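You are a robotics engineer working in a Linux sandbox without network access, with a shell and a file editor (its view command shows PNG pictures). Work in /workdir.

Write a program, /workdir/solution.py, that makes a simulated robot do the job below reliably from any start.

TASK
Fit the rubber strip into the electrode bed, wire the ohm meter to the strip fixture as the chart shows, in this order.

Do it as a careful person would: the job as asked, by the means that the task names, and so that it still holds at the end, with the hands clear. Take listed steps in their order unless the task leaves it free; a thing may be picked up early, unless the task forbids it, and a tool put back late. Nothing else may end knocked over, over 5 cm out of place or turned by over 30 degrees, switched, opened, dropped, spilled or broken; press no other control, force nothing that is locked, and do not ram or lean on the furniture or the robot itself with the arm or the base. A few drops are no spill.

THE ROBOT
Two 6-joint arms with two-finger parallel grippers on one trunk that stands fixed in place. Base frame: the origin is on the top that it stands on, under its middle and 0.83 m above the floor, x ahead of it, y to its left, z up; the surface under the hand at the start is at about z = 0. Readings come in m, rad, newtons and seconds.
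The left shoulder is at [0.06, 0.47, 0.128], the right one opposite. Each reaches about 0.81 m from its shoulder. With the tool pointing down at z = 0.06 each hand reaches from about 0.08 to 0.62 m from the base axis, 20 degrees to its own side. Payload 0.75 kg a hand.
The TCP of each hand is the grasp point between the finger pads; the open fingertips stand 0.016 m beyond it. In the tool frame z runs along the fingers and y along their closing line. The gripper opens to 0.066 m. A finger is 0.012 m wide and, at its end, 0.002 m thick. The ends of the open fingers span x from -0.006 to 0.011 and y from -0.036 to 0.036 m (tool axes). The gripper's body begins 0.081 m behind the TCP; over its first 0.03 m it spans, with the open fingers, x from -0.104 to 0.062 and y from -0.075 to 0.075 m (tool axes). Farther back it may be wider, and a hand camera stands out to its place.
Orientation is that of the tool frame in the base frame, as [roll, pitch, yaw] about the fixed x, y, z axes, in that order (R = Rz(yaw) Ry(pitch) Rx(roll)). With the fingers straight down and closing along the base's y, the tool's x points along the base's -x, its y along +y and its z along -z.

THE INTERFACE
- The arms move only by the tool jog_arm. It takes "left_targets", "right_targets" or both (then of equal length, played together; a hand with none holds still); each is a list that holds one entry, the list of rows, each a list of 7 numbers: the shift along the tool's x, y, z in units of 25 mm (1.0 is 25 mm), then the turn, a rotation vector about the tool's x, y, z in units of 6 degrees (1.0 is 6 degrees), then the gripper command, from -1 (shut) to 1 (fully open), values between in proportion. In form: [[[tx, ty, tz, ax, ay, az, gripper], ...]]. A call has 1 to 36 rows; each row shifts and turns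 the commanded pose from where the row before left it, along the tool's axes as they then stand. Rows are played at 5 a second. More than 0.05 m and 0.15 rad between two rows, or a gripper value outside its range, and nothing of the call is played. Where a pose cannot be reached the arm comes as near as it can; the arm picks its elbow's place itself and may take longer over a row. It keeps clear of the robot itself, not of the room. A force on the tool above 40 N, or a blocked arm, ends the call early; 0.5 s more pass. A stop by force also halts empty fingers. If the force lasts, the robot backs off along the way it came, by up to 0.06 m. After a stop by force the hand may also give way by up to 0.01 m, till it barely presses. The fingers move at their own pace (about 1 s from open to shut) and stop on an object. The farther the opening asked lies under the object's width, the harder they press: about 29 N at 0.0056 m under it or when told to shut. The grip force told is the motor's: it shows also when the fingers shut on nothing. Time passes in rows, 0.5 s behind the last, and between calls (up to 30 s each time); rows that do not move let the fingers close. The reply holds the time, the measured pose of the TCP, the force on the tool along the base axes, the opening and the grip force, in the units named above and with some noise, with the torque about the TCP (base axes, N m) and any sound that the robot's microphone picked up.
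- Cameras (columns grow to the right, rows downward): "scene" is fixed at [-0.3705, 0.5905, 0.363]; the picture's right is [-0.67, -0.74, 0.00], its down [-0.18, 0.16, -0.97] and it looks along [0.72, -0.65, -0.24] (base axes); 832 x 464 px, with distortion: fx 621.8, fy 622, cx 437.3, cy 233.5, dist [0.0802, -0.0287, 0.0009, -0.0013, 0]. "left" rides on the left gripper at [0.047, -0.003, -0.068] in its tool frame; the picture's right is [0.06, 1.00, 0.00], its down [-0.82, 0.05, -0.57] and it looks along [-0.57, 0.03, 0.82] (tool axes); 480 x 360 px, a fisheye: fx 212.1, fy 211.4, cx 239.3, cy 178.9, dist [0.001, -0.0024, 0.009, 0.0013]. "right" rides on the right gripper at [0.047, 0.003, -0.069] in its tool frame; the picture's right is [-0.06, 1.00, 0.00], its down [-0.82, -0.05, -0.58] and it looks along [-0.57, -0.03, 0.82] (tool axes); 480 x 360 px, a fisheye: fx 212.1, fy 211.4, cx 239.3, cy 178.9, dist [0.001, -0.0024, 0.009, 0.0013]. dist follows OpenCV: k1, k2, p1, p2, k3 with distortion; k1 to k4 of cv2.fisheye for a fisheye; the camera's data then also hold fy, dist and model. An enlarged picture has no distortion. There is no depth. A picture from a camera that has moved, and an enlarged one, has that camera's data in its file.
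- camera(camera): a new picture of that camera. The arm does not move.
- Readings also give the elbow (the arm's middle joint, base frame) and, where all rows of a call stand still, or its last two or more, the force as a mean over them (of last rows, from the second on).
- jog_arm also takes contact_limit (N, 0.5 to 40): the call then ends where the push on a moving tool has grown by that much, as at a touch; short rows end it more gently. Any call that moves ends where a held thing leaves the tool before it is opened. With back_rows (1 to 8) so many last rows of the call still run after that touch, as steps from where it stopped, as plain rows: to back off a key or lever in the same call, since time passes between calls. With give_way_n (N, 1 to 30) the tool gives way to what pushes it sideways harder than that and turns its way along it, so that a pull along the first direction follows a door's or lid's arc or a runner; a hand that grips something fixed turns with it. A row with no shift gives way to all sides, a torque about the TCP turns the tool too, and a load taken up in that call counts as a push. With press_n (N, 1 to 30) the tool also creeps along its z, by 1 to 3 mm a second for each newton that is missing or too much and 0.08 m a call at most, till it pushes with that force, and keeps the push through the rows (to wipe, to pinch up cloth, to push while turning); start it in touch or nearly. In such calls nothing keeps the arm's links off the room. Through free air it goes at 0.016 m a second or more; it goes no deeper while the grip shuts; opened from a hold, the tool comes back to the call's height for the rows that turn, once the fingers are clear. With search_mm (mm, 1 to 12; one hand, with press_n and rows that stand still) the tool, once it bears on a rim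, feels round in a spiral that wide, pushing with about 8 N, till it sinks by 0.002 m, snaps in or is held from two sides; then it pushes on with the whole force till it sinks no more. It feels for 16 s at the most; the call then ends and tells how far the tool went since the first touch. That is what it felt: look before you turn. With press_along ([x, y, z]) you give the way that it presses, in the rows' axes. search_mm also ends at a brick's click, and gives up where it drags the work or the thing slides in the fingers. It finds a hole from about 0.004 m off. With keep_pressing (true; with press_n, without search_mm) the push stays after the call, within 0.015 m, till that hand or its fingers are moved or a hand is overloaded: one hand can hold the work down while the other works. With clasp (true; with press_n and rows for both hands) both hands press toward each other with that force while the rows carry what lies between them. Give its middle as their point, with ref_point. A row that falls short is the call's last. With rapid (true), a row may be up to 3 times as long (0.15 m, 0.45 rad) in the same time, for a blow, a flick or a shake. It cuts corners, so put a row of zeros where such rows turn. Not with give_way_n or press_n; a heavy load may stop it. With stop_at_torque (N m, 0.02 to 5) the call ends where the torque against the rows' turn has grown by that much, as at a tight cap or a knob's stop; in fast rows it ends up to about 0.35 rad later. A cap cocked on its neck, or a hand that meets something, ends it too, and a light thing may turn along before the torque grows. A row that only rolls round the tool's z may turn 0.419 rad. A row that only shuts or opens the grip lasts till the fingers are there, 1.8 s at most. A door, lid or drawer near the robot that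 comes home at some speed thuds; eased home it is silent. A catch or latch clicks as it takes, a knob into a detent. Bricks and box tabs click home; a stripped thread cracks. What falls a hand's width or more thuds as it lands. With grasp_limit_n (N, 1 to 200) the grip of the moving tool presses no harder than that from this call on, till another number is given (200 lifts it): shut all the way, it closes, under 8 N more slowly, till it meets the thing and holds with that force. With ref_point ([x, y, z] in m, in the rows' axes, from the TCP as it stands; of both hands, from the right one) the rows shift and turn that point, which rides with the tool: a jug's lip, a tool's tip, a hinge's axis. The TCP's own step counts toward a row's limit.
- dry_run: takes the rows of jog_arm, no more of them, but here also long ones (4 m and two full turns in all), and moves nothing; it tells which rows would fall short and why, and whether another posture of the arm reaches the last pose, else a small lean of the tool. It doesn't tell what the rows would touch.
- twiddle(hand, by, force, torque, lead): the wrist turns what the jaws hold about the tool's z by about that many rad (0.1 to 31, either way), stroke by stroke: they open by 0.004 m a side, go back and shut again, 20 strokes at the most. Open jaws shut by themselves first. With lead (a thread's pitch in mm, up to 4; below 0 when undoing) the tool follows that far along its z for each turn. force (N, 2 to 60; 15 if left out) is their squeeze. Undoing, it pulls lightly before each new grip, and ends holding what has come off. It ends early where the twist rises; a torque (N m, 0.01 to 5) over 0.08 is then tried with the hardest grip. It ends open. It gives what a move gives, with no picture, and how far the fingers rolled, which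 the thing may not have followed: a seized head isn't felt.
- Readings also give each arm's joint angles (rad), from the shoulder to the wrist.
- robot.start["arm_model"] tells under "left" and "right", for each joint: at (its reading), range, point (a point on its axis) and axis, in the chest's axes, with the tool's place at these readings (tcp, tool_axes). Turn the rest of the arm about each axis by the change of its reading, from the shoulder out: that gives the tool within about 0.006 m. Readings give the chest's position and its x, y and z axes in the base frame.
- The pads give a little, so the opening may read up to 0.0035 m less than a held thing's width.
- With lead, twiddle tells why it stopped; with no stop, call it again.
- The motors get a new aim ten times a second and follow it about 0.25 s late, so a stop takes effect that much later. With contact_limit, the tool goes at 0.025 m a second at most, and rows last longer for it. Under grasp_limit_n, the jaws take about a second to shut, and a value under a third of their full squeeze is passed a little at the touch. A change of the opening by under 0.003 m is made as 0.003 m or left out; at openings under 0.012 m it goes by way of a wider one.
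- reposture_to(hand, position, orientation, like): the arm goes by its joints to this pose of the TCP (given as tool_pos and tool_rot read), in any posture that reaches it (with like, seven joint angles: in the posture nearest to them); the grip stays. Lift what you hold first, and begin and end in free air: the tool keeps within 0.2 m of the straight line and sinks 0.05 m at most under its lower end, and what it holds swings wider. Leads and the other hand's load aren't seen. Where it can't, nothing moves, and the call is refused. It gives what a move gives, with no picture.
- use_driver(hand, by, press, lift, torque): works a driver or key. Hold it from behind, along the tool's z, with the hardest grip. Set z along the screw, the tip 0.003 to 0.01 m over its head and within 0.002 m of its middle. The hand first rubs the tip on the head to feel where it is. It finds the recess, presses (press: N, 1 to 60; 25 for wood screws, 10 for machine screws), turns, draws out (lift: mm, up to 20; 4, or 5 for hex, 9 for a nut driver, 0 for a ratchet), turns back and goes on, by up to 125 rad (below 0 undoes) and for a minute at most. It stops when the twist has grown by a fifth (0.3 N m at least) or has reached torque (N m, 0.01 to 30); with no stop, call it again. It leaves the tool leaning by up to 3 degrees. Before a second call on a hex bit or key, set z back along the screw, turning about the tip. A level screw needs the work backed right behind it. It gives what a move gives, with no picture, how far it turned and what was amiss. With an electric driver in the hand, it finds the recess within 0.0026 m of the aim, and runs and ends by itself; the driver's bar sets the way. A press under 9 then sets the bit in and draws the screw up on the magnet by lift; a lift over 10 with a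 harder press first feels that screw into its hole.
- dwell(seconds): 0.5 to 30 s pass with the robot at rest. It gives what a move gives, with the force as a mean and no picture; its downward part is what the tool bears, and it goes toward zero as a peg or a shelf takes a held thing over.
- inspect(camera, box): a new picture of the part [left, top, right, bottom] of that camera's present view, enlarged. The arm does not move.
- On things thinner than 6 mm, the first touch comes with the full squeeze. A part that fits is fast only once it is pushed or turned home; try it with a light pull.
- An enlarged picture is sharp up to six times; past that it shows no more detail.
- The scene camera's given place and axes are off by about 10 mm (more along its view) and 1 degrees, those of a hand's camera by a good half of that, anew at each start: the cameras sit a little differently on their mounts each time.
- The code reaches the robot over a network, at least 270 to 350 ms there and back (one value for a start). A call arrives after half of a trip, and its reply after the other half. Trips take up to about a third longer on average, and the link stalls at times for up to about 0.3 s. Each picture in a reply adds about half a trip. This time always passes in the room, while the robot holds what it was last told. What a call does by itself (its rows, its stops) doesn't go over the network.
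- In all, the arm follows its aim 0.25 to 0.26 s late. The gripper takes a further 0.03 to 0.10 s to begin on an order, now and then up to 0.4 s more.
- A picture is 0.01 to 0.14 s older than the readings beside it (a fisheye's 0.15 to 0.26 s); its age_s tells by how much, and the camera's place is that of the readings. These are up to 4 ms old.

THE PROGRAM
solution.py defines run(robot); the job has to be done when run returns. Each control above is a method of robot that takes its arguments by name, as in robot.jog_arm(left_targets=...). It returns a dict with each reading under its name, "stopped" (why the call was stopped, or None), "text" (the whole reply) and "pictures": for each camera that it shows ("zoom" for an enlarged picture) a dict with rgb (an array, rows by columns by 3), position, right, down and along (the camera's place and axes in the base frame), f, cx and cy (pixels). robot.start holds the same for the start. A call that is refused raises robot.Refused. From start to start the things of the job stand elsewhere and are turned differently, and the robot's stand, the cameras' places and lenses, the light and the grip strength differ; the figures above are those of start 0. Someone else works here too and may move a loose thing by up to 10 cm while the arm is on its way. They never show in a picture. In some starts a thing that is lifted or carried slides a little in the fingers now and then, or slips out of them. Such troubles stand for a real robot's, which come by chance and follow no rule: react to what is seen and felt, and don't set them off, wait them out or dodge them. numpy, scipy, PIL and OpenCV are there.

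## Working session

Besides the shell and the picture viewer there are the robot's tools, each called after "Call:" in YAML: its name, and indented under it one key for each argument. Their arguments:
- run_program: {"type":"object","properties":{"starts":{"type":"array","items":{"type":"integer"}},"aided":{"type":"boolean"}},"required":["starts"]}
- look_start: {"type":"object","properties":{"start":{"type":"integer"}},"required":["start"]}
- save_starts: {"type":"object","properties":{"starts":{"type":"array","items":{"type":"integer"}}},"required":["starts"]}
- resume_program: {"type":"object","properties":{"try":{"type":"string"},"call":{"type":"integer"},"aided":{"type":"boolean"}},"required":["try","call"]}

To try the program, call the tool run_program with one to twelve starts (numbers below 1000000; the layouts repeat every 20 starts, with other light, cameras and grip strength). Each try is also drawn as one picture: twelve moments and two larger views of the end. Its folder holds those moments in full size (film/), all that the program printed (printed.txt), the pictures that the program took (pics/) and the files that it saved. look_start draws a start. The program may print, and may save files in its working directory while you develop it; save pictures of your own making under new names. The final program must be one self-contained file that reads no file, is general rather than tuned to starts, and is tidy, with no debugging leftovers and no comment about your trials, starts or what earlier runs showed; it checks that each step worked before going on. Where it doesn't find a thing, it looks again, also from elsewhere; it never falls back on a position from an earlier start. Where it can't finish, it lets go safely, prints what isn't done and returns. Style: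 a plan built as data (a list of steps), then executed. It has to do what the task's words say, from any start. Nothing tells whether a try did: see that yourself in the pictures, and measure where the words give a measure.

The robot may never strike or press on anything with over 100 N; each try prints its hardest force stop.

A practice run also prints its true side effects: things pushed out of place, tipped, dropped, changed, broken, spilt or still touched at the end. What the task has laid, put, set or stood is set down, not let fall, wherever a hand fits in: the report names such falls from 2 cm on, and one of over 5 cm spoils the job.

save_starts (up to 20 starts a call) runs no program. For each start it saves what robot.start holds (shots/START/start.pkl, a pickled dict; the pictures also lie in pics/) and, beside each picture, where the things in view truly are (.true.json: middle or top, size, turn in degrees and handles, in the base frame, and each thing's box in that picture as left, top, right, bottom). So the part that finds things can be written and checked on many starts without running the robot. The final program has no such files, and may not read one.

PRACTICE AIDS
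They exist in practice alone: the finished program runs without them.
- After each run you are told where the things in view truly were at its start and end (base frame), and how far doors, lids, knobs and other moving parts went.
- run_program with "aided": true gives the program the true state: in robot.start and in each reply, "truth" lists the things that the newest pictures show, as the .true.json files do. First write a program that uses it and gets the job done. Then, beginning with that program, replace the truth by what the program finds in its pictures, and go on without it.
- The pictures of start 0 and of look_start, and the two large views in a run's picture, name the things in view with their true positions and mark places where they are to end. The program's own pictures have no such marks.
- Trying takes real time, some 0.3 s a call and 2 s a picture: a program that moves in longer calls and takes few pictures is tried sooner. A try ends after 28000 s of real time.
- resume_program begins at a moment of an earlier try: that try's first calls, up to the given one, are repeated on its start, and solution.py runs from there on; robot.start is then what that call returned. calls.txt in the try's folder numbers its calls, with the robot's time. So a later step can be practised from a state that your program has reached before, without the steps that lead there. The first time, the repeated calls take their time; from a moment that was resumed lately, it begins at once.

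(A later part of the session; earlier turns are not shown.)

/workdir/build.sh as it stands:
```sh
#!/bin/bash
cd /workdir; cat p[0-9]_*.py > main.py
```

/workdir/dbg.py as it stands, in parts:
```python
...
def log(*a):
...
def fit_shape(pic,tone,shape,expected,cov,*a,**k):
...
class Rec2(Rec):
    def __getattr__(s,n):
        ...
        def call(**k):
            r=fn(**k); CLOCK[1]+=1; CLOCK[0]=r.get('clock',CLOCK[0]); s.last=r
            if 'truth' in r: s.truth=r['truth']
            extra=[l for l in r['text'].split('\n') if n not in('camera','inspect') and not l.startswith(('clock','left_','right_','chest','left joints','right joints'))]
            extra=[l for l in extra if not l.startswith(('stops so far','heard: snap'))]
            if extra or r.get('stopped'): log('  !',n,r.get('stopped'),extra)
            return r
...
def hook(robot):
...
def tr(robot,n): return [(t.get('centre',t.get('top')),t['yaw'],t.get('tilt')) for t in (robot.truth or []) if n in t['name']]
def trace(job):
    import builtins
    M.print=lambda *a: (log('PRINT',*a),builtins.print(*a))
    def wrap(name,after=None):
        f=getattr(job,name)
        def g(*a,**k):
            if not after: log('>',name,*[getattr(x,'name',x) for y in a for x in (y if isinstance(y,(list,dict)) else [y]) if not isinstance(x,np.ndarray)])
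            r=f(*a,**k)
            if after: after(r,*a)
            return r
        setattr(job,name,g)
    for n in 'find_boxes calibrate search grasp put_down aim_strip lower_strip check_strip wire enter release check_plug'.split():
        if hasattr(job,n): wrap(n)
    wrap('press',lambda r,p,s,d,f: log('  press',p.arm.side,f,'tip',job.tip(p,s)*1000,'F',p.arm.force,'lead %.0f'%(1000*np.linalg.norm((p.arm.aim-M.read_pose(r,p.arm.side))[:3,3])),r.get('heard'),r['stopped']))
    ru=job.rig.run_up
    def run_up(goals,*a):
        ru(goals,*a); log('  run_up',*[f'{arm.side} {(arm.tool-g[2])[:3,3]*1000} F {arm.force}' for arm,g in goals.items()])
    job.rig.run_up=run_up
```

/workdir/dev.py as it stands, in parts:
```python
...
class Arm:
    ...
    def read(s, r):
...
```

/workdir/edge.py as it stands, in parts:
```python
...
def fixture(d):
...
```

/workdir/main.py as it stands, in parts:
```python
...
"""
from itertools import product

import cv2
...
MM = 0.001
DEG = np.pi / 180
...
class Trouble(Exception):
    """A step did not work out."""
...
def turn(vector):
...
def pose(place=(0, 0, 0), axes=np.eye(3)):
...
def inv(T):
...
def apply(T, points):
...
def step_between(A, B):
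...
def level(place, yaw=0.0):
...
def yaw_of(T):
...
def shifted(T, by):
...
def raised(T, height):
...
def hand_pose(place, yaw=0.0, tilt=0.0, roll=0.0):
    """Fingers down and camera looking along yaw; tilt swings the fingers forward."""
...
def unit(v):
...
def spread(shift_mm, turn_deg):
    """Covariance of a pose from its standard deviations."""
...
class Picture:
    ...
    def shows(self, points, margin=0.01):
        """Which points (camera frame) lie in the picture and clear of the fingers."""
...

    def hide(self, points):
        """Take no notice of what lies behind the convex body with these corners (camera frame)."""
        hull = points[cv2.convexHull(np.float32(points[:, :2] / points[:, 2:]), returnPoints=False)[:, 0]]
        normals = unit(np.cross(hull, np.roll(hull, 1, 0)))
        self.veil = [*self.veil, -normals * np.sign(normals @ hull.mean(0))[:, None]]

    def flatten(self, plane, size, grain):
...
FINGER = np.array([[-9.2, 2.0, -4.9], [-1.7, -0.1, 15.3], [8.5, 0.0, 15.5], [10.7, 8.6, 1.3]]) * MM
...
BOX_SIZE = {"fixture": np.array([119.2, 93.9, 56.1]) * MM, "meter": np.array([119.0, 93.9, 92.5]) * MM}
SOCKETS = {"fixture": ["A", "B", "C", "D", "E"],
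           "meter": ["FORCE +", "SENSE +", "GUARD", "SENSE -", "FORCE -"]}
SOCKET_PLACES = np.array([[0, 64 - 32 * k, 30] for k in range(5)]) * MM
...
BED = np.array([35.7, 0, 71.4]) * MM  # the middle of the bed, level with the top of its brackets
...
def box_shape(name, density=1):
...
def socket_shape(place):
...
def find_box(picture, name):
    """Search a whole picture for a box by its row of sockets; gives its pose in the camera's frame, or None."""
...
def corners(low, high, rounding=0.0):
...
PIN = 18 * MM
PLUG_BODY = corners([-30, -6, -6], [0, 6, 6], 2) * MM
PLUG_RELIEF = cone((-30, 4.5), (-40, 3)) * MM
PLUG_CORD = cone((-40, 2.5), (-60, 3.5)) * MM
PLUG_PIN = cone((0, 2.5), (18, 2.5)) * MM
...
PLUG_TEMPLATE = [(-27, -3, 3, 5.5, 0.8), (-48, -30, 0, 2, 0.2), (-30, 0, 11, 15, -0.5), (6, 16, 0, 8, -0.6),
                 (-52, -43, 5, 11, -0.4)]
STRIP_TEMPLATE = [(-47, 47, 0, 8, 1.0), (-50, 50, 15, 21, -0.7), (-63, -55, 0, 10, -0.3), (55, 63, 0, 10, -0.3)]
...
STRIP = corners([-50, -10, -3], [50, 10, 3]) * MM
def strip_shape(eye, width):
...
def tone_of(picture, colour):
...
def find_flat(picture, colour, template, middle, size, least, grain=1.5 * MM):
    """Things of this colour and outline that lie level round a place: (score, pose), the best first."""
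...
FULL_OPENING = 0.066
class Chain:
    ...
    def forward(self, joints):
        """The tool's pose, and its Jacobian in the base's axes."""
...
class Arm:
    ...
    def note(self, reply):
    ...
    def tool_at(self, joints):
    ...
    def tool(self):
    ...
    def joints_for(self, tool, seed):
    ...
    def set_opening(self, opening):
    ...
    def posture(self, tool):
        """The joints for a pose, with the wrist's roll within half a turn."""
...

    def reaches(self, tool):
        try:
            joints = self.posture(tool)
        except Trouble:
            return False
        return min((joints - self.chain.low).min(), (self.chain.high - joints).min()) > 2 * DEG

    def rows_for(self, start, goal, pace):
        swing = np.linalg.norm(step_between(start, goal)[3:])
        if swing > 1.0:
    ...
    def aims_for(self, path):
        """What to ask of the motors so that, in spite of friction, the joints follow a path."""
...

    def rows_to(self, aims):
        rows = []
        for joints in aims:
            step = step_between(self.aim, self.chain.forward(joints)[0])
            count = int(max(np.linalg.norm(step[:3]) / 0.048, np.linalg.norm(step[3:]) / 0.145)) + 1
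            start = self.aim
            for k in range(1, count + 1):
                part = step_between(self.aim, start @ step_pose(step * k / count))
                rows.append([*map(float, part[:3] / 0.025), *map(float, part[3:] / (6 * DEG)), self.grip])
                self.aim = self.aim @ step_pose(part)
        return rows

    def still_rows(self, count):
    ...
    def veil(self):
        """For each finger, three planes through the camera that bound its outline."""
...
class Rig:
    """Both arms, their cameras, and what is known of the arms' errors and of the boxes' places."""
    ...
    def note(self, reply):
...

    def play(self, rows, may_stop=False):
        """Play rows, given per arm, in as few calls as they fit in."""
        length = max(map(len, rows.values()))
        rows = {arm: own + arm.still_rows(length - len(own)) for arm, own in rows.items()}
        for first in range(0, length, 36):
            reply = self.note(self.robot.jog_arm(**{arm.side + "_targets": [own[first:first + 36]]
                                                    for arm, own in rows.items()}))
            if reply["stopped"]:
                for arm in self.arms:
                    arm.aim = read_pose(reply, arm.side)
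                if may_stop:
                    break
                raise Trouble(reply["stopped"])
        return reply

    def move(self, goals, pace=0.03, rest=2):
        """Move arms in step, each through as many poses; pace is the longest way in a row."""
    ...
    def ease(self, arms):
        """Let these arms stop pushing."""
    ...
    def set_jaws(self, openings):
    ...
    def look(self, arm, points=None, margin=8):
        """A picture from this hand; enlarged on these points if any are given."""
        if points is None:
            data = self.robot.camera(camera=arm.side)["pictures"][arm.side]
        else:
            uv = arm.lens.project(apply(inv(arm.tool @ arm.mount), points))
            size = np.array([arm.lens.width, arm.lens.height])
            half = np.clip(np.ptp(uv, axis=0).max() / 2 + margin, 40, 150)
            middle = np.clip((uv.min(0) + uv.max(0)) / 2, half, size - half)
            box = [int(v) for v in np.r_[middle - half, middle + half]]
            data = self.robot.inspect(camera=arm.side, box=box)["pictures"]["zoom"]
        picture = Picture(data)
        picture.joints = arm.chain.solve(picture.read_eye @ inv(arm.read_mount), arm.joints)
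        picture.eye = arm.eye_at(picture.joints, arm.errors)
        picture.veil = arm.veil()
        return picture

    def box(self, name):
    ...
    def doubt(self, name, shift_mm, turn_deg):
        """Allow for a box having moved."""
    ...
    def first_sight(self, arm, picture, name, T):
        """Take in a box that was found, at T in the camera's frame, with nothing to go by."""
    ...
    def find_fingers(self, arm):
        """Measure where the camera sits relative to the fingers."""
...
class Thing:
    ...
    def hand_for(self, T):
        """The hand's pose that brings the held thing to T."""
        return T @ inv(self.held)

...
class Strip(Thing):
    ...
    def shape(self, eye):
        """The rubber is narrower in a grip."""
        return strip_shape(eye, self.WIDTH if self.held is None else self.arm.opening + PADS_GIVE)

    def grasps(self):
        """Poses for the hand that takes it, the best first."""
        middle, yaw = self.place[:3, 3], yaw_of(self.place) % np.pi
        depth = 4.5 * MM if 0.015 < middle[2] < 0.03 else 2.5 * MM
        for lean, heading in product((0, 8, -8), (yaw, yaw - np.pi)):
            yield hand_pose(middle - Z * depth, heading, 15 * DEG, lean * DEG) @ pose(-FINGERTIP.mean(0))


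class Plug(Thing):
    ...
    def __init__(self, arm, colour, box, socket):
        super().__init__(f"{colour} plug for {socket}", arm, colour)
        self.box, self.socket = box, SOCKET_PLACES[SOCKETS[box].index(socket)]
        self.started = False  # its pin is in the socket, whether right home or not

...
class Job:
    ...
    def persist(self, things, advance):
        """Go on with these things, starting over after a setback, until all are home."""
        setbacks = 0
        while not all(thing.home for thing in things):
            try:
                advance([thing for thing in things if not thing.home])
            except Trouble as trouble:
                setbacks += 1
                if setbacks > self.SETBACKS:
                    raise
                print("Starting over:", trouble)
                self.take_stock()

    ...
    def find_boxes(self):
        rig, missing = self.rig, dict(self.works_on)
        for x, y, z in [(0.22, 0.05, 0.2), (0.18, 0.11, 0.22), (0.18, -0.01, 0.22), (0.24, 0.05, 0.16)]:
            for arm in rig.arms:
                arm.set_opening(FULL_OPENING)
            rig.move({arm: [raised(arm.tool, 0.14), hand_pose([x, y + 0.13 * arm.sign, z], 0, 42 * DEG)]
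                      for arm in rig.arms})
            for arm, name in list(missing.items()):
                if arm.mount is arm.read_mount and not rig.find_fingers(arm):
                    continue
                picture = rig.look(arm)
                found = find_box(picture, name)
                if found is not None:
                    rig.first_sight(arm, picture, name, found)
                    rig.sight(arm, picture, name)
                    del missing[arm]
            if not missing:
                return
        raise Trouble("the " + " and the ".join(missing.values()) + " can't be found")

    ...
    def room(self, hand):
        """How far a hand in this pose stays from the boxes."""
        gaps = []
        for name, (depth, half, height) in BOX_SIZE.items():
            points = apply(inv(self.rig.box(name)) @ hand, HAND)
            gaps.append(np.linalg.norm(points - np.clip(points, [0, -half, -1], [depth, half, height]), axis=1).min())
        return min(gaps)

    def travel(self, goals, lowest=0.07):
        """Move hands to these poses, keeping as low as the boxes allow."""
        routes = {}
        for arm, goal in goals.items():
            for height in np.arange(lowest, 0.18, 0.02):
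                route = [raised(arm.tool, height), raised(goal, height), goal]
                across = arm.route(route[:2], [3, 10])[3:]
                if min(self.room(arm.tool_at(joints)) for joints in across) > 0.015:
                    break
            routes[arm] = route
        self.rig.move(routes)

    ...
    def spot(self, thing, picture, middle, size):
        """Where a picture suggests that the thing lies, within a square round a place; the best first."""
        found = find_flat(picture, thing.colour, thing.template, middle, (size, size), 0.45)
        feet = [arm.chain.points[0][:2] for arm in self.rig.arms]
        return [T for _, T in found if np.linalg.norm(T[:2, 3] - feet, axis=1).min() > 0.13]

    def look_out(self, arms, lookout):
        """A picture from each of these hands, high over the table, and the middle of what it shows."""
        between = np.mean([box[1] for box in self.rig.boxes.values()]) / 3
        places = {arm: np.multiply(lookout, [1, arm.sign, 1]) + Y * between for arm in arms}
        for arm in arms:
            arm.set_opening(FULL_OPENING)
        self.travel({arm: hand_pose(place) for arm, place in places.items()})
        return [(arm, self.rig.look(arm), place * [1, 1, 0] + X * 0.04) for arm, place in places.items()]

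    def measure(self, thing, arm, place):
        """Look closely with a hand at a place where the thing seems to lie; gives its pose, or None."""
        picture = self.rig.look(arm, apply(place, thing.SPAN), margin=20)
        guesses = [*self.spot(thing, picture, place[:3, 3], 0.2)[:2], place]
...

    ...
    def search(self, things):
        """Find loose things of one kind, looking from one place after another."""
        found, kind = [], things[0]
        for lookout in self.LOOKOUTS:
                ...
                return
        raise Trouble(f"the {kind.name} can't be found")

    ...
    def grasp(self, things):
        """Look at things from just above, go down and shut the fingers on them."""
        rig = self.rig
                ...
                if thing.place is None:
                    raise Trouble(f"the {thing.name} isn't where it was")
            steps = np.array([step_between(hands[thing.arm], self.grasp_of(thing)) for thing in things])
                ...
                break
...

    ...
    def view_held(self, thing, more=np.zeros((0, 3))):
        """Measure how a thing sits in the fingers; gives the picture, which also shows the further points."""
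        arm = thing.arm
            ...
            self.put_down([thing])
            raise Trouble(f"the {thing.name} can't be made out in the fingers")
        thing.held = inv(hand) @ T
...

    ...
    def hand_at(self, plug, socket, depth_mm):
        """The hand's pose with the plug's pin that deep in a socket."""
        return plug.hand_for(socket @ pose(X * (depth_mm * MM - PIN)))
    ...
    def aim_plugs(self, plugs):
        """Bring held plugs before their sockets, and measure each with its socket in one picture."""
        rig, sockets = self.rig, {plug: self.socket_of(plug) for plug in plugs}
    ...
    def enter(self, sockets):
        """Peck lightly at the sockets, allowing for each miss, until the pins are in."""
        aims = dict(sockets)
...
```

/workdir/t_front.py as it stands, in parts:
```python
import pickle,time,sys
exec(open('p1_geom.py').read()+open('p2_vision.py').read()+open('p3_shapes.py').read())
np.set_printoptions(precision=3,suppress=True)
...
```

View /workdir/v/a.jpg

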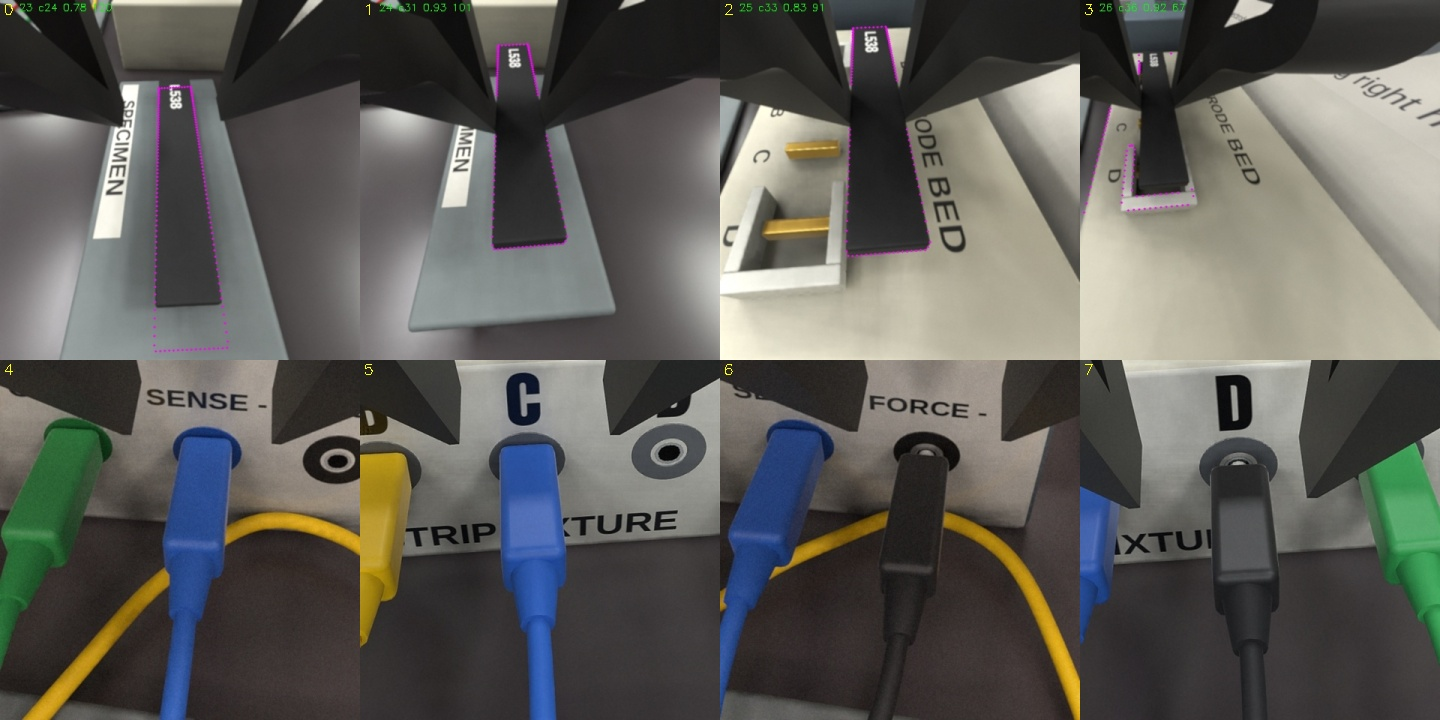

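```bash
cd /workdir && mkdir -p bak/01 && cp p?_*.py bak/01/ && python - <<'E'
s=open('p5_arm.py').read()
s=s.replace('''    def reaches(self, tool):
        try:
            joints = self.posture(tool)
        except Trouble:
            return False
        return min((joints - self.chain.low).min(), (self.chain.high - joints).min()) > 2 * DEG
''','''    def reaches(self, tool):
        """Whether the arm gets to this pose, and somewhat above and beyond it."""
        beyond = shifted(tool, 0.025 * unit((tool[:3, 3] - self.chain.points[0]) * [1, 1, 0]) + 0.04 * Z)
        try:
            joints, _ = self.posture(tool), self.posture(beyond)
        except Trouble:
            return False
        return min((joints - self.chain.low).min(), (self.chain.high - joints).min()) > 2 * DEG
''')
s=s.replace('''    def rows_to(self, aims):
        rows = []
        for joints in aims:
            step = step_between(self.aim, self.chain.forward(joints)[0])
            count = int(max(np.linalg.norm(step[:3]) / 0.048, np.linalg.norm(step[3:]) / 0.145)) + 1
''','''    def rows_to(self, aims, rapid=False):
        rows = []
        for joints in aims:
            step = step_between(self.aim, self.chain.forward(joints)[0])
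            length = max(np.linalg.norm(step[:3]) / 0.048, np.linalg.norm(step[3:]) / 0.145)
            count = int(length / (3 if rapid else 1)) + 1
''')
s=s.replace('''    def play(self, rows, may_stop=False):''','''    def play(self, rows, may_stop=False, **options):''')
s=s.replace('''            reply = self.note(self.robot.jog_arm(**{arm.side + "_targets": [own[first:first + 36]]
                                                    for arm, own in rows.items()}))
''','''            targets = {arm.side + "_targets": [own[first:first + 36]] for arm, own in rows.items()}
            reply = self.note(self.robot.jog_arm(**targets, **options))
''')
s=s.replace('''        picture.veil = arm.veil()
        return picture
''','''        picture.veil = arm.veil()
        return picture
''')
open('p5_arm.py','w').write(s)

s=open('p2_vision.py').read()
s=s.replace('''    def hide(self, points):
        """Take no notice of what lies behind the convex body with these corners (camera frame)."""
        hull = points[cv2.convexHull(np.float32(points[:, :2] / points[:, 2:]), returnPoints=False)[:, 0]]
        normals = unit(np.cross(hull, np.roll(hull, 1, 0)))
        self.veil = [*self.veil, -normals * np.sign(normals @ hull.mean(0))[:, None]]
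''','''    def hiding(self, bodies):
        """The picture less what lies behind some convex bodies, each given by its corners."""
        rest = copy(self)
        for body in bodies:
            points = apply(inv(self.eye), body)
            hull = points[cv2.convexHull(np.float32(points[:, :2] / points[:, 2:]), returnPoints=False)[:, 0]]
            normals = unit(np.cross(hull, np.roll(hull, 1, 0)))
            rest.veil = [*rest.veil, -normals * np.sign(normals @ hull.mean(0))[:, None]]
        return rest
''')
open('p2_vision.py','w').write(s)
s=open('p1_geom.py').read()
s=s.replace("from itertools import product\n","from copy import copy\nfrom itertools import product\n")
open('p1_geom.py','w').write(s)
E
cat > p6_job.py <<'E'
# ---------------------------------------------------------------- the things of the job

FINGERTIP = FINGER[1:3] * [1, 0, 1]
PADS_GIVE = 1.1 * MM  # the opening reads this much under a held thing's width

# Points on the underside of a hand (tool frame): rail, knuckles, camera, fingers.
HAND = np.array([*product(range(-35, 41, 25), range(-75, 76, 5), [-79]), *product([-28, 0, 28], [-41, 41], [-50]),
                 *product([40, 62], [-10, 10], [-62]), *product([-2, 9], [-14, 14], [15])]) * MM


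class Thing:
    """A loose thing, the arm that handles it, and its `seat`: its pose on its box when it is home.

    `place` is where it was last seen at rest, `held` its pose in the hand. It is `placed` from being
    brought to its seat on, and `home` once a picture has shown it right in.
    """

    def __init__(self, name, arm, colour, box, seat):
        self.name, self.arm, self.colour, self.box, self.seat = name, arm, colour, box, seat
        self.place = self.held = None
        self.placed = self.home = False

    @property
    def carried(self):
        return self.arm.tool @ self.held

    def hand_for(self, T):
        """The hand's pose that brings the held thing to T."""
        return T @ inv(self.held)

    def bodies(self, T):
        return [apply(T, part) for part in self.PARTS]

    def fit(self, picture, guesses):
        """Its pose as a picture shows it, near one of some (pose, covariance); None if its outline isn't there."""
        tone, best = tone_of(picture, self.colour), None
        for expected, cov in guesses:
            fit = fit_shape(picture, tone, self.shape, inv(picture.eye) @ expected, cov)
            if fit.count > 25 and fit.share > (best.share + 0.03 if best else 0.65):
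                best = fit
            if best and best.share > 0.9:
                break
        return picture.eye @ best.T if best else None


class Strip(Thing):
    WIDTH, OPENING, HEIGHTS = 0.020, 0.038, (0.019, 0.004, 0.065)
    PARTS, TEMPLATE = [STRIP], STRIP_TEMPLATE
    SPAN = corners([-56, -16, -3], [56, 16, 3]) * MM
    LYING, SEATED = spread([8, 4, 6], [4, 3, 5]), spread([2, 0.7, 2], [1, 2, 0.7])

    def __init__(self, arm):
        super().__init__("strip", arm, "black", "fixture", level(BED - Z * 1.4 * MM, 90 * DEG))

    def shape(self, eye):
        """The rubber is narrower in a grip."""
        return strip_shape(eye, self.WIDTH if self.held is None else self.arm.opening + PADS_GIVE)

    def grasps(self):
        """Poses for the hand that takes it, the best first."""
        middle, yaw = self.place[:3, 3], yaw_of(self.place) % np.pi
        depth = 4 * MM if 0.015 < middle[2] < 0.03 else 1.5 * MM
        for lean, heading in product((0, 8, -8), (yaw, yaw - np.pi)):
            yield hand_pose(middle - Z * depth, heading, 15 * DEG, lean * DEG) @ pose(-FINGERTIP.mean(0))

    @staticmethod
    def is_home(offset):
        """Whether both ends are down, given its pose relative to its seat."""
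        ends = apply(offset, [[0.05, 0, 0], [-0.05, 0, 0]])
        return np.abs(offset[:2, 3]).max() < 2.5 * MM and ends[:, 2].max() < 2.5 * MM


class Plug(Thing):
    WIDTH, OPENING, HEIGHTS = 0.012, 0.026, (0.012,)
    PARTS, TEMPLATE = [PLUG_BODY, PLUG_PIN, PLUG_RELIEF, PLUG_CORD], PLUG_TEMPLATE
    SPAN = corners([-46, -10, -6], [20, 10, 6]) * MM
    LYING, SEATED = spread([4, 4, 6], [4, 4, 5]), spread([3, 0.7, 0.2], [10, 1, 1.5])
    shape = staticmethod(plug_shape)

    def __init__(self, arm, colour, box, socket):
        seat = pose(SOCKET_PLACES[SOCKETS[box].index(socket)])
        super().__init__(f"{colour} plug for {socket}", arm, colour, box, seat)

    def grasps(self):
        """Poses for the hand that takes it, the best first."""
        middle, yaw = apply(self.place, [-18 * MM, 0, 0]), yaw_of(self.place)
        choices = product([0] if self.placed else np.arange(-20, 21, 4), np.arange(-20, 21, 5))
        for skew, lean in sorted(choices, key=lambda choice: np.abs(choice).sum()):
            hand = hand_pose([0, 0, 0], yaw + skew * DEG, 20 * DEG, lean * DEG)
            tips = apply(hand, FINGERTIP)
            if self.placed:
                yield shifted(hand, middle - tips.mean(0) + hand[:3, 2] * 4 * MM)
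            else:
                lowest = tips[:, 2].min() - abs(np.sin(lean * DEG)) * self.OPENING / 2
                yield shifted(hand, middle - np.r_[tips.mean(0)[:2], lowest + 5.3 * MM])

    @staticmethod
    def is_home(offset):
        return offset[0, 3] > -2.2 * MM


# ---------------------------------------------------------------- the job

# The chart: each lead's socket on the meter and on the fixture.
WIRING = {"red": ("FORCE +", "A"), "yellow": ("SENSE +", "B"), "green": ("GUARD", "E"), "blue": ("SENSE -", "C"),
          "black": ("FORCE -", "D")}


class Job:
    SETBACKS = 10  # how often a step may start over

    # Views of a box: place before it (mm, y outward), yaw, tilt, roll.
    FRONT_VIEW = ([-30, 0, 118], 0, 35, 0)
    BOX_VIEWS = [([-70, 0, 120], 0, 40, 0), ([-70, 90, 130], -40, 35, 0), ([-70, 10, 170], 20, 5, 0),
                 ([-60, 20, 140], 0, 30, -25)]
    CROSS_VIEW = ([-100, 0, 140], -40, 35, 0)  # toward the other hand's box
    # Places (x, y outward, z) to look over the table from.
    LOOKOUTS = [(0.17, 0.22, 0.22), (0.26, 0.26, 0.22), (0.2, 0.1, 0.2), (0.34, 0.2, 0.24), (0.14, 0.14, 0.16)]

    def __init__(self, robot):
        self.rig = rig = Rig(robot)
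        self.works_on = {rig.left: "meter", rig.right: "fixture"}
        self.strip = Strip(rig.right)
        self.leads = {colour: [Plug(rig.left, colour, "meter", ours), Plug(rig.right, colour, "fixture", theirs)]
                      for colour, (ours, theirs) in WIRING.items()}
        self.things = [self.strip, *sum(self.leads.values(), [])]
        self.lost = set(self.works_on.values())  # the boxes whose places aren't known
        self.due = []

    def install(self, things):
        """Bring these things home, and any earlier ones that have come loose; start over after a setback."""
        self.due.append(things)
        setbacks = 0
        while True:
            left = next(filter(None, ([thing for thing in group if not thing.home] for group in self.due)), None)
            if left is None:
                return
            try:
                if self.lost:
                    self.put_down(self.in_hand())
                    self.find_boxes()
                (self.advance_strip if left[0] is self.strip else self.advance_lead)(left)
            except (Trouble, self.rig.robot.Refused) as trouble:
                setbacks += 1
                if setbacks > self.SETBACKS:
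                    raise
                print("Starting over:", trouble)
                self.take_stock()

    def in_hand(self):
        return [thing for thing in self.things if thing.held is not None]

    def take_stock(self):
        self.rig.note(self.rig.robot.dwell(seconds=1.0))
        for thing in self.in_hand():
            if thing.arm.opening < thing.WIDTH / 2:
                thing.held = None
                thing.place = thing.place if thing.placed else None

    # ---- the boxes

    def find_boxes(self):
        rig = self.rig
        for x, y, z in [(0.22, 0.05, 0.2), (0.18, 0.11, 0.22), (0.18, -0.01, 0.22), (0.24, 0.05, 0.16)]:
            for arm in rig.arms:
                arm.set_opening(FULL_OPENING)
            rig.move({arm: [raised(arm.tool, 0.14), hand_pose([x, y + 0.13 * arm.sign, z], 0, 42 * DEG)]
                      for arm in rig.arms})
            for arm, name in self.works_on.items():
                if name in self.lost and (arm.mount is not arm.read_mount or rig.find_fingers(arm)):
                    picture = rig.look(arm)
                    found = find_box(picture, name)
                    if found is not None:
                        rig.first_sight(arm, picture, name, found)
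                        rig.sight(arm, picture, name)
                        self.lost.remove(name)
            if not self.lost:
                return
        raise Trouble("the " + " and the ".join(self.lost) + " can't be found")

    def view_pose(self, arm, view):
        place, yaw, tilt, roll = view
        place = apply(self.rig.box(self.works_on[arm]), np.multiply(place, [MM, MM * arm.sign, MM]))
        return hand_pose(place, yaw * DEG * arm.sign, tilt * DEG, roll * DEG * arm.sign)

    def look_at(self, arm, name):
        depth, half, height = BOX_SIZE[name]
        return self.rig.look(arm, apply(self.rig.box(name), corners([0, -half, 0], [depth / 3, half, height])))

    def calibrate(self):
        rig, names = self.rig, list(self.works_on.values())
        for view in [*self.BOX_VIEWS, self.CROSS_VIEW]:
            rig.move({arm: [self.view_pose(arm, view)] for arm in rig.arms})
            for arm, name in zip(rig.arms, names[::-1] if view is self.CROSS_VIEW else names):
                rig.sight(arm, self.look_at(arm, name), name)

    def seat_of(self, thing, box=None):
        return (self.rig.box(thing.box) if box is None else box) @ thing.seat

    def sight(self, arm, picture, shape=None):
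        """The pose of this arm's box as a picture shows it past the things that are on it or in the hand."""
        name, hand = self.works_on[arm], picture.eye @ inv(arm.mount)
        bodies = [body for thing in self.things if thing.arm is arm and (thing.placed or thing.held is not None)
                  for body in thing.bodies(self.seat_of(thing) if thing.held is None else hand @ thing.held)]
        rest = picture.hiding(bodies)
        box = self.rig.sight(arm, rest, name, shape)
        if box is None and shape is None:
            self.rig.doubt(name, 8, 3)
            box = self.rig.sight(arm, rest, name)
        if box is None:
            self.lost.add(name)
            raise Trouble(f"the {name} isn't where it was")
        picture.eye = rest.eye
        return box

    def review(self, arms):
        """Look at these arms' boxes from the front, and note which things are right home in them."""
        for arm in arms:
            arm.set_opening(FULL_OPENING)
        self.travel({arm: self.view_pose(arm, self.FRONT_VIEW) for arm in arms})
        amiss = []
        for arm in arms:
            things = [thing for thing in self.things if thing.arm is arm and thing.placed]
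            front = apply(self.rig.box(self.works_on[arm]), corners([-0.04, -0.08, 0.02], [0, 0.08, 0.04]))
            picture = self.rig.look(arm, np.vstack([front, *(apply(self.seat_of(t), t.SPAN) for t in things)]))
            box = self.sight(arm, picture)
            for thing in things:
                seat = self.seat_of(thing, box)
                thing.place = thing.fit(picture, [(seat, thing.SEATED), (seat, 9 * thing.SEATED)])
                thing.home = thing.place is not None and thing.is_home(inv(seat) @ thing.place)
                thing.placed = thing.home or thing.place is not None and thing is not self.strip
                amiss += [thing.name] * (not thing.home)
        if amiss:
            raise Trouble("not right home: " + ", ".join(amiss))

    def room(self, hand):
        """How far a hand in this pose stays from the boxes."""
        gaps = []
        for name, (depth, half, height) in BOX_SIZE.items():
            points = apply(inv(self.rig.box(name)) @ hand, HAND)
            gaps.append(np.linalg.norm(points - np.clip(points, [0, -half, -1], [depth, half, height]), axis=1).min())
        return min(gaps)

    def travel(self, goals, lowest=0.07):
        """Move hands to these poses, keeping as low as the boxes allow."""
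        routes = {}
        for arm, goal in goals.items():
            for height in np.arange(lowest, 0.18, 0.02):
                route = [raised(arm.tool, height), raised(goal, height), goal]
                across = arm.route(route[:2], [3, 10])[3:]
                if min(self.room(arm.tool_at(joints)) for joints in across) > 0.015:
                    break
            routes[arm] = route
        self.rig.move(routes)

    def park(self, arms):
        """Take these hands out of the way."""
        rests = {arm: hand_pose([0.2, 0.34 * arm.sign, 0.22]) for arm in arms}
        rests = {arm: rest for arm, rest in rests.items() if np.linalg.norm((arm.tool - rest)[:3, 3]) > 0.03}
        if rests:
            self.travel(rests)

    # ---- finding, taking and leaving loose things

    def spot(self, thing, picture, middle, size):
        """Where a picture suggests that the thing lies, within a square round a place; the best first."""
        found = find_flat(picture, thing.colour, thing.TEMPLATE, middle, (size, size), 0.45)
        feet = [arm.chain.points[0][:2] for arm in self.rig.arms]
        return [T for _, T in found if np.linalg.norm(T[:2, 3] - feet, axis=1).min() > 0.13]

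    def look_out(self, arms, lookout):
        """A picture from each of these hands, high over the table, and the middle of what it shows."""
        between = np.mean([box[1] for box in self.rig.boxes.values()]) / 3
        places = {arm: np.multiply(lookout, [1, arm.sign, 1]) + Y * between for arm in arms}
        for arm in arms:
            arm.set_opening(FULL_OPENING)
        self.travel({arm: hand_pose(place) for arm, place in places.items()})
        return [(arm, self.rig.look(arm), place * [1, 1, 0] + X * 0.04) for arm, place in places.items()]

    def measure(self, thing, arm, place):
        """Look closely with a hand at a place where the thing seems to lie; gives its pose, or None."""
        picture = self.rig.look(arm, apply(place, thing.SPAN), margin=20)
        guesses = [place] if thing.placed else [*self.spot(thing, picture, place[:3, 3], 0.2)[:2], place]
        guesses = [(guess, thing.LYING) for guess in guesses if not self.is_taken(thing, guess)]
        T = thing.fit(picture, guesses)
        return T if T is not None and -0.005 < T[2, 3] < 0.11 else None

    def is_taken(self, thing, T):
        """Whether what lies at T is another thing, already in its seat."""
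        return any(other.placed and other is not thing and other.colour == thing.colour
                   and np.linalg.norm((T - self.seat_of(other))[:2, 3]) < 0.025 for other in self.things)

    def search(self, things):
        """Find loose things of one kind, looking from one place after another."""
        found, kind = [], things[0]
        for lookout in self.LOOKOUTS:
            for arm, picture, middle in self.look_out(self.rig.arms, lookout):
                for height in kind.HEIGHTS:
                    for guess in self.spot(kind, picture, middle + Z * height, 0.5)[:3]:
                        if len(found) < len(things) and not self.is_taken(kind, guess) \
                                and all(np.linalg.norm((guess - T)[:2, 3]) > 0.04 for T in found):
                            T = self.measure(kind, arm, guess)
                            if T is not None and all(np.linalg.norm((T - other)[:2, 3]) > 0.01 for other in found):
                                found.append(T)
            if len(found) == len(things):
                break
        if not found:
            raise Trouble(f"the {kind.name} can't be found")
        if len(found) < len(things):
            things = [min(things, key=lambda thing: np.linalg.norm(found[0][:3, 3] - thing.arm.chain.points[0]))]
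        for thing, T in zip(things, sorted(found, key=lambda T: -T[1, 3])):
            thing.place = T

    def first_clear(self, arm, hands):
        """The index of the first of these poses that the arm reaches clear of the boxes."""
        for k, hand in enumerate(hands):
            if self.room(hand) > 4 * MM and arm.reaches(hand):
                return k
        raise Trouble(f"there is no room for the {arm.side} hand")

    def grasp_of(self, thing):
        hands = list(thing.grasps())
        return hands[self.first_clear(thing.arm, hands)]

    def grasp(self, things):
        """Look at things from just above, go down and shut the fingers on them."""
        rig = self.rig
        for thing in things:
            thing.arm.set_opening(thing.OPENING)
        for _ in range(3):
            hands = {thing.arm: self.grasp_of(thing) for thing in things}
            self.travel({arm: shifted(hand, Z * 0.03) for arm, hand in hands.items()})
            for thing in things:
                thing.place = self.measure(thing, thing.arm, thing.place)
                if thing.place is None:
                    thing.placed = False
                    raise Trouble(f"the {thing.name} isn't where it was")
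            steps = np.array([step_between(hands[thing.arm], self.grasp_of(thing)) for thing in things])
            if np.abs(steps[:, :3]).max() < 0.015 and np.abs(steps[:, 3:]).max() < 15 * DEG:
                break
        hands = {thing.arm: self.grasp_of(thing) for thing in things}
        rig.move({arm: [shifted(hand, Z * 0.018), shifted(hand, Z * 0.007)] for arm, hand in hands.items()}, pace=0.012)
        for _ in range(3):
            rig.run_up({arm: [shifted(hand, Z * up) for up in (0.007, 0.002, 0)] for arm, hand in hands.items()}, 0.6)
            hands = {arm: hand for arm, hand in hands.items()
                     if (np.abs(arm.tool - hand)[:3, 3] > [2.5 * MM, 2.5 * MM, 1.2 * MM]).any()}
            if not hands:
                break
        rig.set_jaws({thing.arm: 0.0 for thing in things})
        for thing in things:
            thing.held = inv(thing.arm.tool) @ thing.place

    def take(self, things):
        """Pick up these things, or one of them where both hands can't work at once; gives those taken."""
        if any(thing.place is None for thing in things):
            self.search(things)
        things = [thing for thing in things if thing.place is not None]
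        if np.ptp([thing.place[1, 3] for thing in things]) < 0.2:
            things = things[:1]
        self.park(set(self.rig.arms) - {thing.arm for thing in things})
        self.grasp(things)
        self.rig.move({thing.arm: [shifted(thing.arm.tool, Z * 0.025)] for thing in things}, pace=0.015)
        for thing in things:
            self.view_held(thing)
        return things

    def check_grip(self, thing):
        if thing.arm.opening < thing.WIDTH / 2:
            raise Trouble(f"the {thing.name} isn't in the fingers")
        if abs(thing.arm.opening - thing.WIDTH + 1.5 * MM) > 3 * MM:
            self.put_down([thing])
            raise Trouble(f"the {thing.name} sits badly in the fingers")

    def view_held(self, thing, more=np.zeros((0, 3))):
        """Measure how a thing sits in the fingers; gives the picture, which also shows the further points."""
        self.check_grip(thing)
        if thing is self.strip and thing.held[0, 0] > 0:
            thing.held, thing.place = (T @ level([0, 0, 0], np.pi) for T in (thing.held, thing.place))
        picture = self.rig.look(thing.arm, np.vstack([apply(thing.carried, thing.SPAN), more]))
        hand = picture.eye @ inv(thing.arm.mount)
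        T = thing.fit(picture, [(hand @ thing.held, cov) for cov in (spread([3, 1.5, 2], 4), spread([7, 4, 4], 12))])
        if T is None:
            self.put_down([thing])
            raise Trouble(f"the {thing.name} can't be made out in the fingers")
        thing.held = inv(hand) @ T
        return picture

    def release(self, things):
        self.rig.ease([thing.arm for thing in things])
        self.rig.set_jaws({thing.arm: thing.WIDTH + 0.011 for thing in things})
        backs = {thing.arm: thing.arm.tool @ pose(-Z * 0.02) for thing in things}
        for thing in things:
            thing.place, thing.held = thing.carried, None
        self.rig.move({arm: [back, shifted(back, Z * 0.015)] for arm, back in backs.items()}, pace=0.015, rest=0)

    def put_down(self, things):
        """Let go of things: in their seats if they have got there, else where they were taken from."""
        hands = {thing.arm: thing.hand_for(thing.place) for thing in things if not thing.placed}
        if hands:
            self.travel({arm: shifted(hand, Z * 0.015) for arm, hand in hands.items()})
            self.rig.move({arm: [hand] for arm, hand in hands.items()}, pace=0.006)
        if things:
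            self.release(things)

    # ---- the strip

    def lay_strip(self):
        rig, strip = self.rig, self.strip
        beside = apply(rig.box("fixture"), [0.03, -0.21, 0])
        self.travel({strip.arm: hand_pose(beside + [-0.08, 0, 0.2])})
        strip.place = next(iter(self.spot(strip, rig.look(strip.arm), beside + Z * strip.HEIGHTS[0], 0.4)), None)
        self.install([strip])

    def advance_strip(self, things):
        if not self.strip.placed:
            if self.strip.held is None:
                self.take(things)
            self.nest_strip(self.aim_strip())
            self.strip.placed = True
        self.put_down(self.in_hand())
        self.review([self.strip.arm])

    def aim_strip(self):
        """Measure the strip against the fixture's plain top, then the bed from right above it; gives its seat."""
        rig, strip, arm = self.rig, self.strip, self.strip.arm
        self.travel({arm: strip.hand_for(self.seat_of(strip) @ pose([0, -0.033, 0.02]))}, lowest=0.10)
        self.view_held(strip)
        seat = self.seat_of(strip)
        rig.move({arm: [strip.hand_for(shifted(seat, Z * 0.018))]}, pace=0.015)
        self.check_grip(strip)
        rig.doubt("fixture", 2, 0.5)
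        picture = rig.look(arm, apply(seat, corners([-0.07, -0.045, -0.02], [0.06, 0.045, 0])))
        return self.seat_of(strip, self.sight(arm, picture, box_shape("fixture", 3)))

    def nest_strip(self, seat):
        """Dip one corner of the strip into the bed, draw it against the walls there, and level it."""
        rig, strip, arm = self.rig, self.strip, self.strip.arm
        corner = np.array([-50, -10, -3]) * MM

        def hand(shift, roll, pitch, yaw):
            axes = turn(Z * yaw * DEG) @ turn(-Y * pitch * DEG) @ turn(X * roll * DEG)
            return strip.hand_for(seat @ pose(np.multiply(shift, MM) + corner, axes) @ pose(-corner))

        def follow(stages):
            """Each stage: the corner's shift from its seat (mm), the strip's turn (degrees), the push (N) and its point."""
            aims = arm.aims_for(arm.route([hand(shift, *angles) for shift, angles, _, _ in stages], [2] * len(stages)))
            leads = [arm.strain(apply(seat, corner * [end, 1, 1]), seat[:3, :3] @ push) for *_, push, end in stages]
            leads = [mean for before, lead in zip([0, *leads], leads) for mean in ((before + lead) / 2, lead)]
            rig.play({arm: arm.rows_to(np.add(aims, leads)) + arm.still_rows(1)})
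            return (inv(seat) @ strip.carried)[:3, 3]

        for _ in range(4):
            rig.run_up({arm: [hand([4, 3, up], 11, 5, 0) for up in (15, 10, 7.5)]}, 0.6)
            if np.abs(apply(inv(seat) @ strip.carried, corner) - corner - np.array([4, 3, 7.5]) * MM).max() < 1.5 * MM:
                break
        nested = follow([([4, 3, 0], (11, 5, 0), [0, 0, 0], 1), ([-1, 3, 0], (11, 5, 0), [-1, 0, 0], 1),
                         ([-1, 1, 0], (11, 5, 1), [-2, -1.5, 0], 1), ([-1, 1, 0], (11, 0, 1), [-2, -1.5, 0], 1),
                         ([-1, -1, 0], (11, 0, 0), [-2, -2.5, 0], 0), ([-1, -1, 0], (0, 0, 0), [-2, -2.5, -1], 0),
                         ([0, 0, -1], (0, 0, 0), [0, 0, -1], 0)])
        tugged = follow([([1, 1, 0], (0, 0, 0), [3.5, 3, 0], 0)])
        follow([([0, 0, 0], (0, 0, 0), [0, 0, 0], 0)])
        self.note_nest(nested, tugged)
        if np.abs([nested, tugged]).max() > 3.5 * MM:
            raise Trouble("the strip hasn't gone into the bed")

    def note_nest(self, *a):
        pass

    # ---- the leads

    def survey_leads(self):
        for arm, picture, middle in self.look_out(self.rig.arms, self.LOOKOUTS[0]):
            for plug in sum(self.leads.values(), []):
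                if plug.arm is arm:
                    plug.place = next(iter(self.spot(plug, picture, middle + [-0.04, 0, plug.HEIGHTS[0]], 0.32)), None)

    def wire(self, colour):
        self.install(self.leads[colour])

    def advance_lead(self, plugs):
        held = self.in_hand()
        loose = [plug for plug in plugs if plug.placed]
        if loose and not held:
            self.park(set(self.rig.arms) - {plug.arm for plug in loose})
            self.grasp(loose)
            held = loose
        held = held or self.take(plugs)
        outside = [plug for plug in held if not plug.placed]
        if outside:
            self.park(set(self.rig.arms) - {plug.arm for plug in held})
            self.enter(self.aim_plugs(outside))
        inside = [plug for plug in held if plug.placed]
        for plug in inside:
            self.push(plug)
        self.put_down(inside)
        if len(inside) < len(held):
            raise Trouble(f"the {held[0].colour} lead doesn't find its socket")
        self.review([plug.arm for plug in plugs])

    def hand_at(self, plug, socket, depth_mm):
        """The hand's pose with the plug's pin that deep in a socket."""
        return plug.hand_for(socket @ pose(X * (depth_mm * MM - PIN)))

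    def tip(self, plug, socket):
        return apply(inv(socket) @ plug.carried, X * PIN)

    def aim_plugs(self, plugs):
        """Bring held plugs before their sockets, and measure each with its socket in one picture."""
        rig = self.rig
        for plug in plugs:
            seats = [pose(plug.seat[:3, 3], turn(-X * plug.arm.sign * roll * DEG)) for roll in (0, 10, 20, -10, 30)]
            plug.seat = seats[self.first_clear(plug.arm, (plug.hand_for(rig.box(plug.box) @ seat) for seat in seats))]
        self.travel({p.arm: raised(self.hand_at(p, self.seat_of(p), -40), 0.065) for p in plugs}, lowest=0.06)
        for plug in plugs:
            self.check_grip(plug)
            self.sight(plug.arm, self.look_at(plug.arm, plug.box))
        sockets = {plug: self.seat_of(plug) for plug in plugs}
        rig.move({p.arm: [self.hand_at(p, s, -17)] for p, s in sockets.items()}, pace=0.015, rest=0)
        rig.run_up({p.arm: [self.hand_at(p, s, depth) for depth in (-19, -13, -9)] for p, s in sockets.items()}, 1.0)
        for plug in plugs:
            picture = self.view_held(plug, apply(sockets[plug], [Z * 0.012]))
            sockets[plug] = self.seat_of(plug, self.sight(plug.arm, picture, socket_shape(plug.seat[:3, 3])))
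        return sockets

    def enter(self, sockets):
        """Peck lightly at the sockets, allowing for each miss, until the pins are in."""
        aims = dict(sockets)
        for _ in range(8):
            self.rig.run_up({p.arm: [self.hand_at(p, s, depth) for depth in (-7, -1, 5)] for p, s in aims.items()})
            for plug in list(aims):
                self.check_grip(plug)
                tip = self.tip(plug, sockets[plug])
                if tip[0] > 1.5 * MM and np.linalg.norm(tip[1:]) < 1.5 * MM:
                    self.press(plug, 7 * MM - tip[0], 3, 0)
                if self.tip(plug, sockets[plug])[0] > 4 * MM:
                    plug.placed, plug.place = True, plug.carried
                    del aims[plug]
                else:
                    aims[plug] = aims[plug] @ pose(tip * [0, -0.6, -0.6])
            if not aims:
                return
        self.rig.move({p.arm: [self.hand_at(p, s, -15)] for p, s in aims.items()}, pace=0.01)

    def press(self, plug, ahead, force, relief):
        """One stroke along the socket: the aim goes that far ahead and leads by the force, then by the relief."""
        arm, seat = plug.arm, self.seat_of(plug)
        goal = arm.joints_for(shifted(arm.tool, seat[:3, 0] * ahead), arm.joints)
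        rest = goal + arm.slack + np.sign(goal - arm.joints) * arm.LAG
        strain = arm.strain(seat[:3, 3], seat[:3, 0])
        rows = arm.rows_to([rest + strain * force] * 2 + [rest + strain * relief], rapid=True)
        return self.rig.play({arm: rows}, may_stop=True, rapid=True)

    def push(self, plug):
        """Push a plug that is in its socket, harder each time, until it snaps home or its box gives way."""
        seat = self.seat_of(plug)
        for force in (14, 16, 18, 20, 23, 26):
            ahead = max(14 * MM - self.tip(plug, seat)[0], 1.5 * MM)
            reply = self.press(plug, ahead, force, 5)
            if "snap" in str(reply.get("heard")) or self.tip(plug, seat)[0] > PIN + 2 * MM:
                break
        self.rig.ease([plug.arm])
        self.rig.doubt(plug.box, 2, 0.7)

    # ---- the end

    def clear_hands(self):
        self.put_down(self.in_hand())
        self.park(self.rig.arms)


PLAN = [
    ("find the meter and the fixture", Job.find_boxes),
    ("calibrate the arms", Job.calibrate),
    ("fit the strip into the electrode bed", Job.lay_strip),
    ("look over the leads", Job.survey_leads),
    *[(f"wire {ours} to {theirs} with the {colour} lead", Job.wire, colour) for colour, (ours, theirs) in WIRING.items()],
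    ("clear the hands", Job.clear_hands),
]


def run(robot):
    job = Job(robot)
    for k, (_, step, *arguments) in enumerate(PLAN):
        try:
            step(job, *arguments)
        except (Trouble, robot.Refused) as trouble:
            print(f"Giving up: {trouble}. Not done:", "; ".join(name for name, *_ in PLAN[k:-1]))
            job.take_stock()
            job.clear_hands()
            return
    print("The strip is in its bed and all five leads are plugged in.")
E
./build.sh
python - <<'E'
s=open('/workdir/dbg.py').read()
a=s.index('def trace(job):')
s=s[:a]+'''def trace(job):
    import builtins
    M.print=lambda *a: (log('PRINT',*a),builtins.print(*a))
    def wrap(name,after=None,before=True):
        f=getattr(job,name)
        def g(*a,**k):
            if before: log('>',name,*[getattr(x,'name',getattr(x,'side',x)) for y in a for x in (y if isinstance(y,(list,dict,set)) else [y]) if not isinstance(x,np.ndarray)])
            r=f(*a,**k)
            if after: after(r,*a)
            return r
        setattr(job,name,g)
    for n in 'search grasp aim_strip nest_strip advance_lead aim_plugs enter release review'.split():
        if hasattr(job,n): wrap(n)
    wrap('press',lambda r,p,d,f,*a: log('  press',p.name,f,'ahead %.1f'%(d*1000),'tip',job.tip(p,job.seat_of(p))*1000,'F',p.arm.force,r.get('heard'),r['stopped'] and r['stopped'][:70]),False)
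    job.note_nest=lambda *a: log('  nest',*[x*1000 for x in a])
    for t in job.things:
        def is_home(o,t=t,f=type(t).is_home):
            v=step_between(np.eye(4),o); log('  home?',t.name,f(o),v[:3]*1000,v[3:]/M.DEG); return f(o)
        t.is_home=is_home
    ru=job.rig.run_up
    def run_up(goals,*a):
        ru(goals,*a); log('  run_up',*[f'{arm.side} {(arm.tool-g[2])[:3,3]*1000} F {arm.force}' for arm,g in goals.items()])
    job.rig.run_up=run_up
from main import step_between
def whole(robot):
    import traceback
    robot=hook(robot); init=M.Job.__init__
    def traced(job,r): init(job,r); trace(job)
    M.Job.__init__=traced
    try: M.run(robot)
    except Exception: log(traceback.format_exc()); print('CRASH',traceback.format_exc()[-300:])
'''
s=s.replace("if 'truth' in r: s.truth=r['truth']","if 'truth' in r: s.truth=r['truth']")
open('/workdir/dbg.py','w').write(s)
E
cat > solution.py <<'E'
import sys; sys.path.insert(0,'/workdir')
from dbg import whole
def run(robot): whole(robot)
E
python -c "import main"
```

```text
(no output)
```

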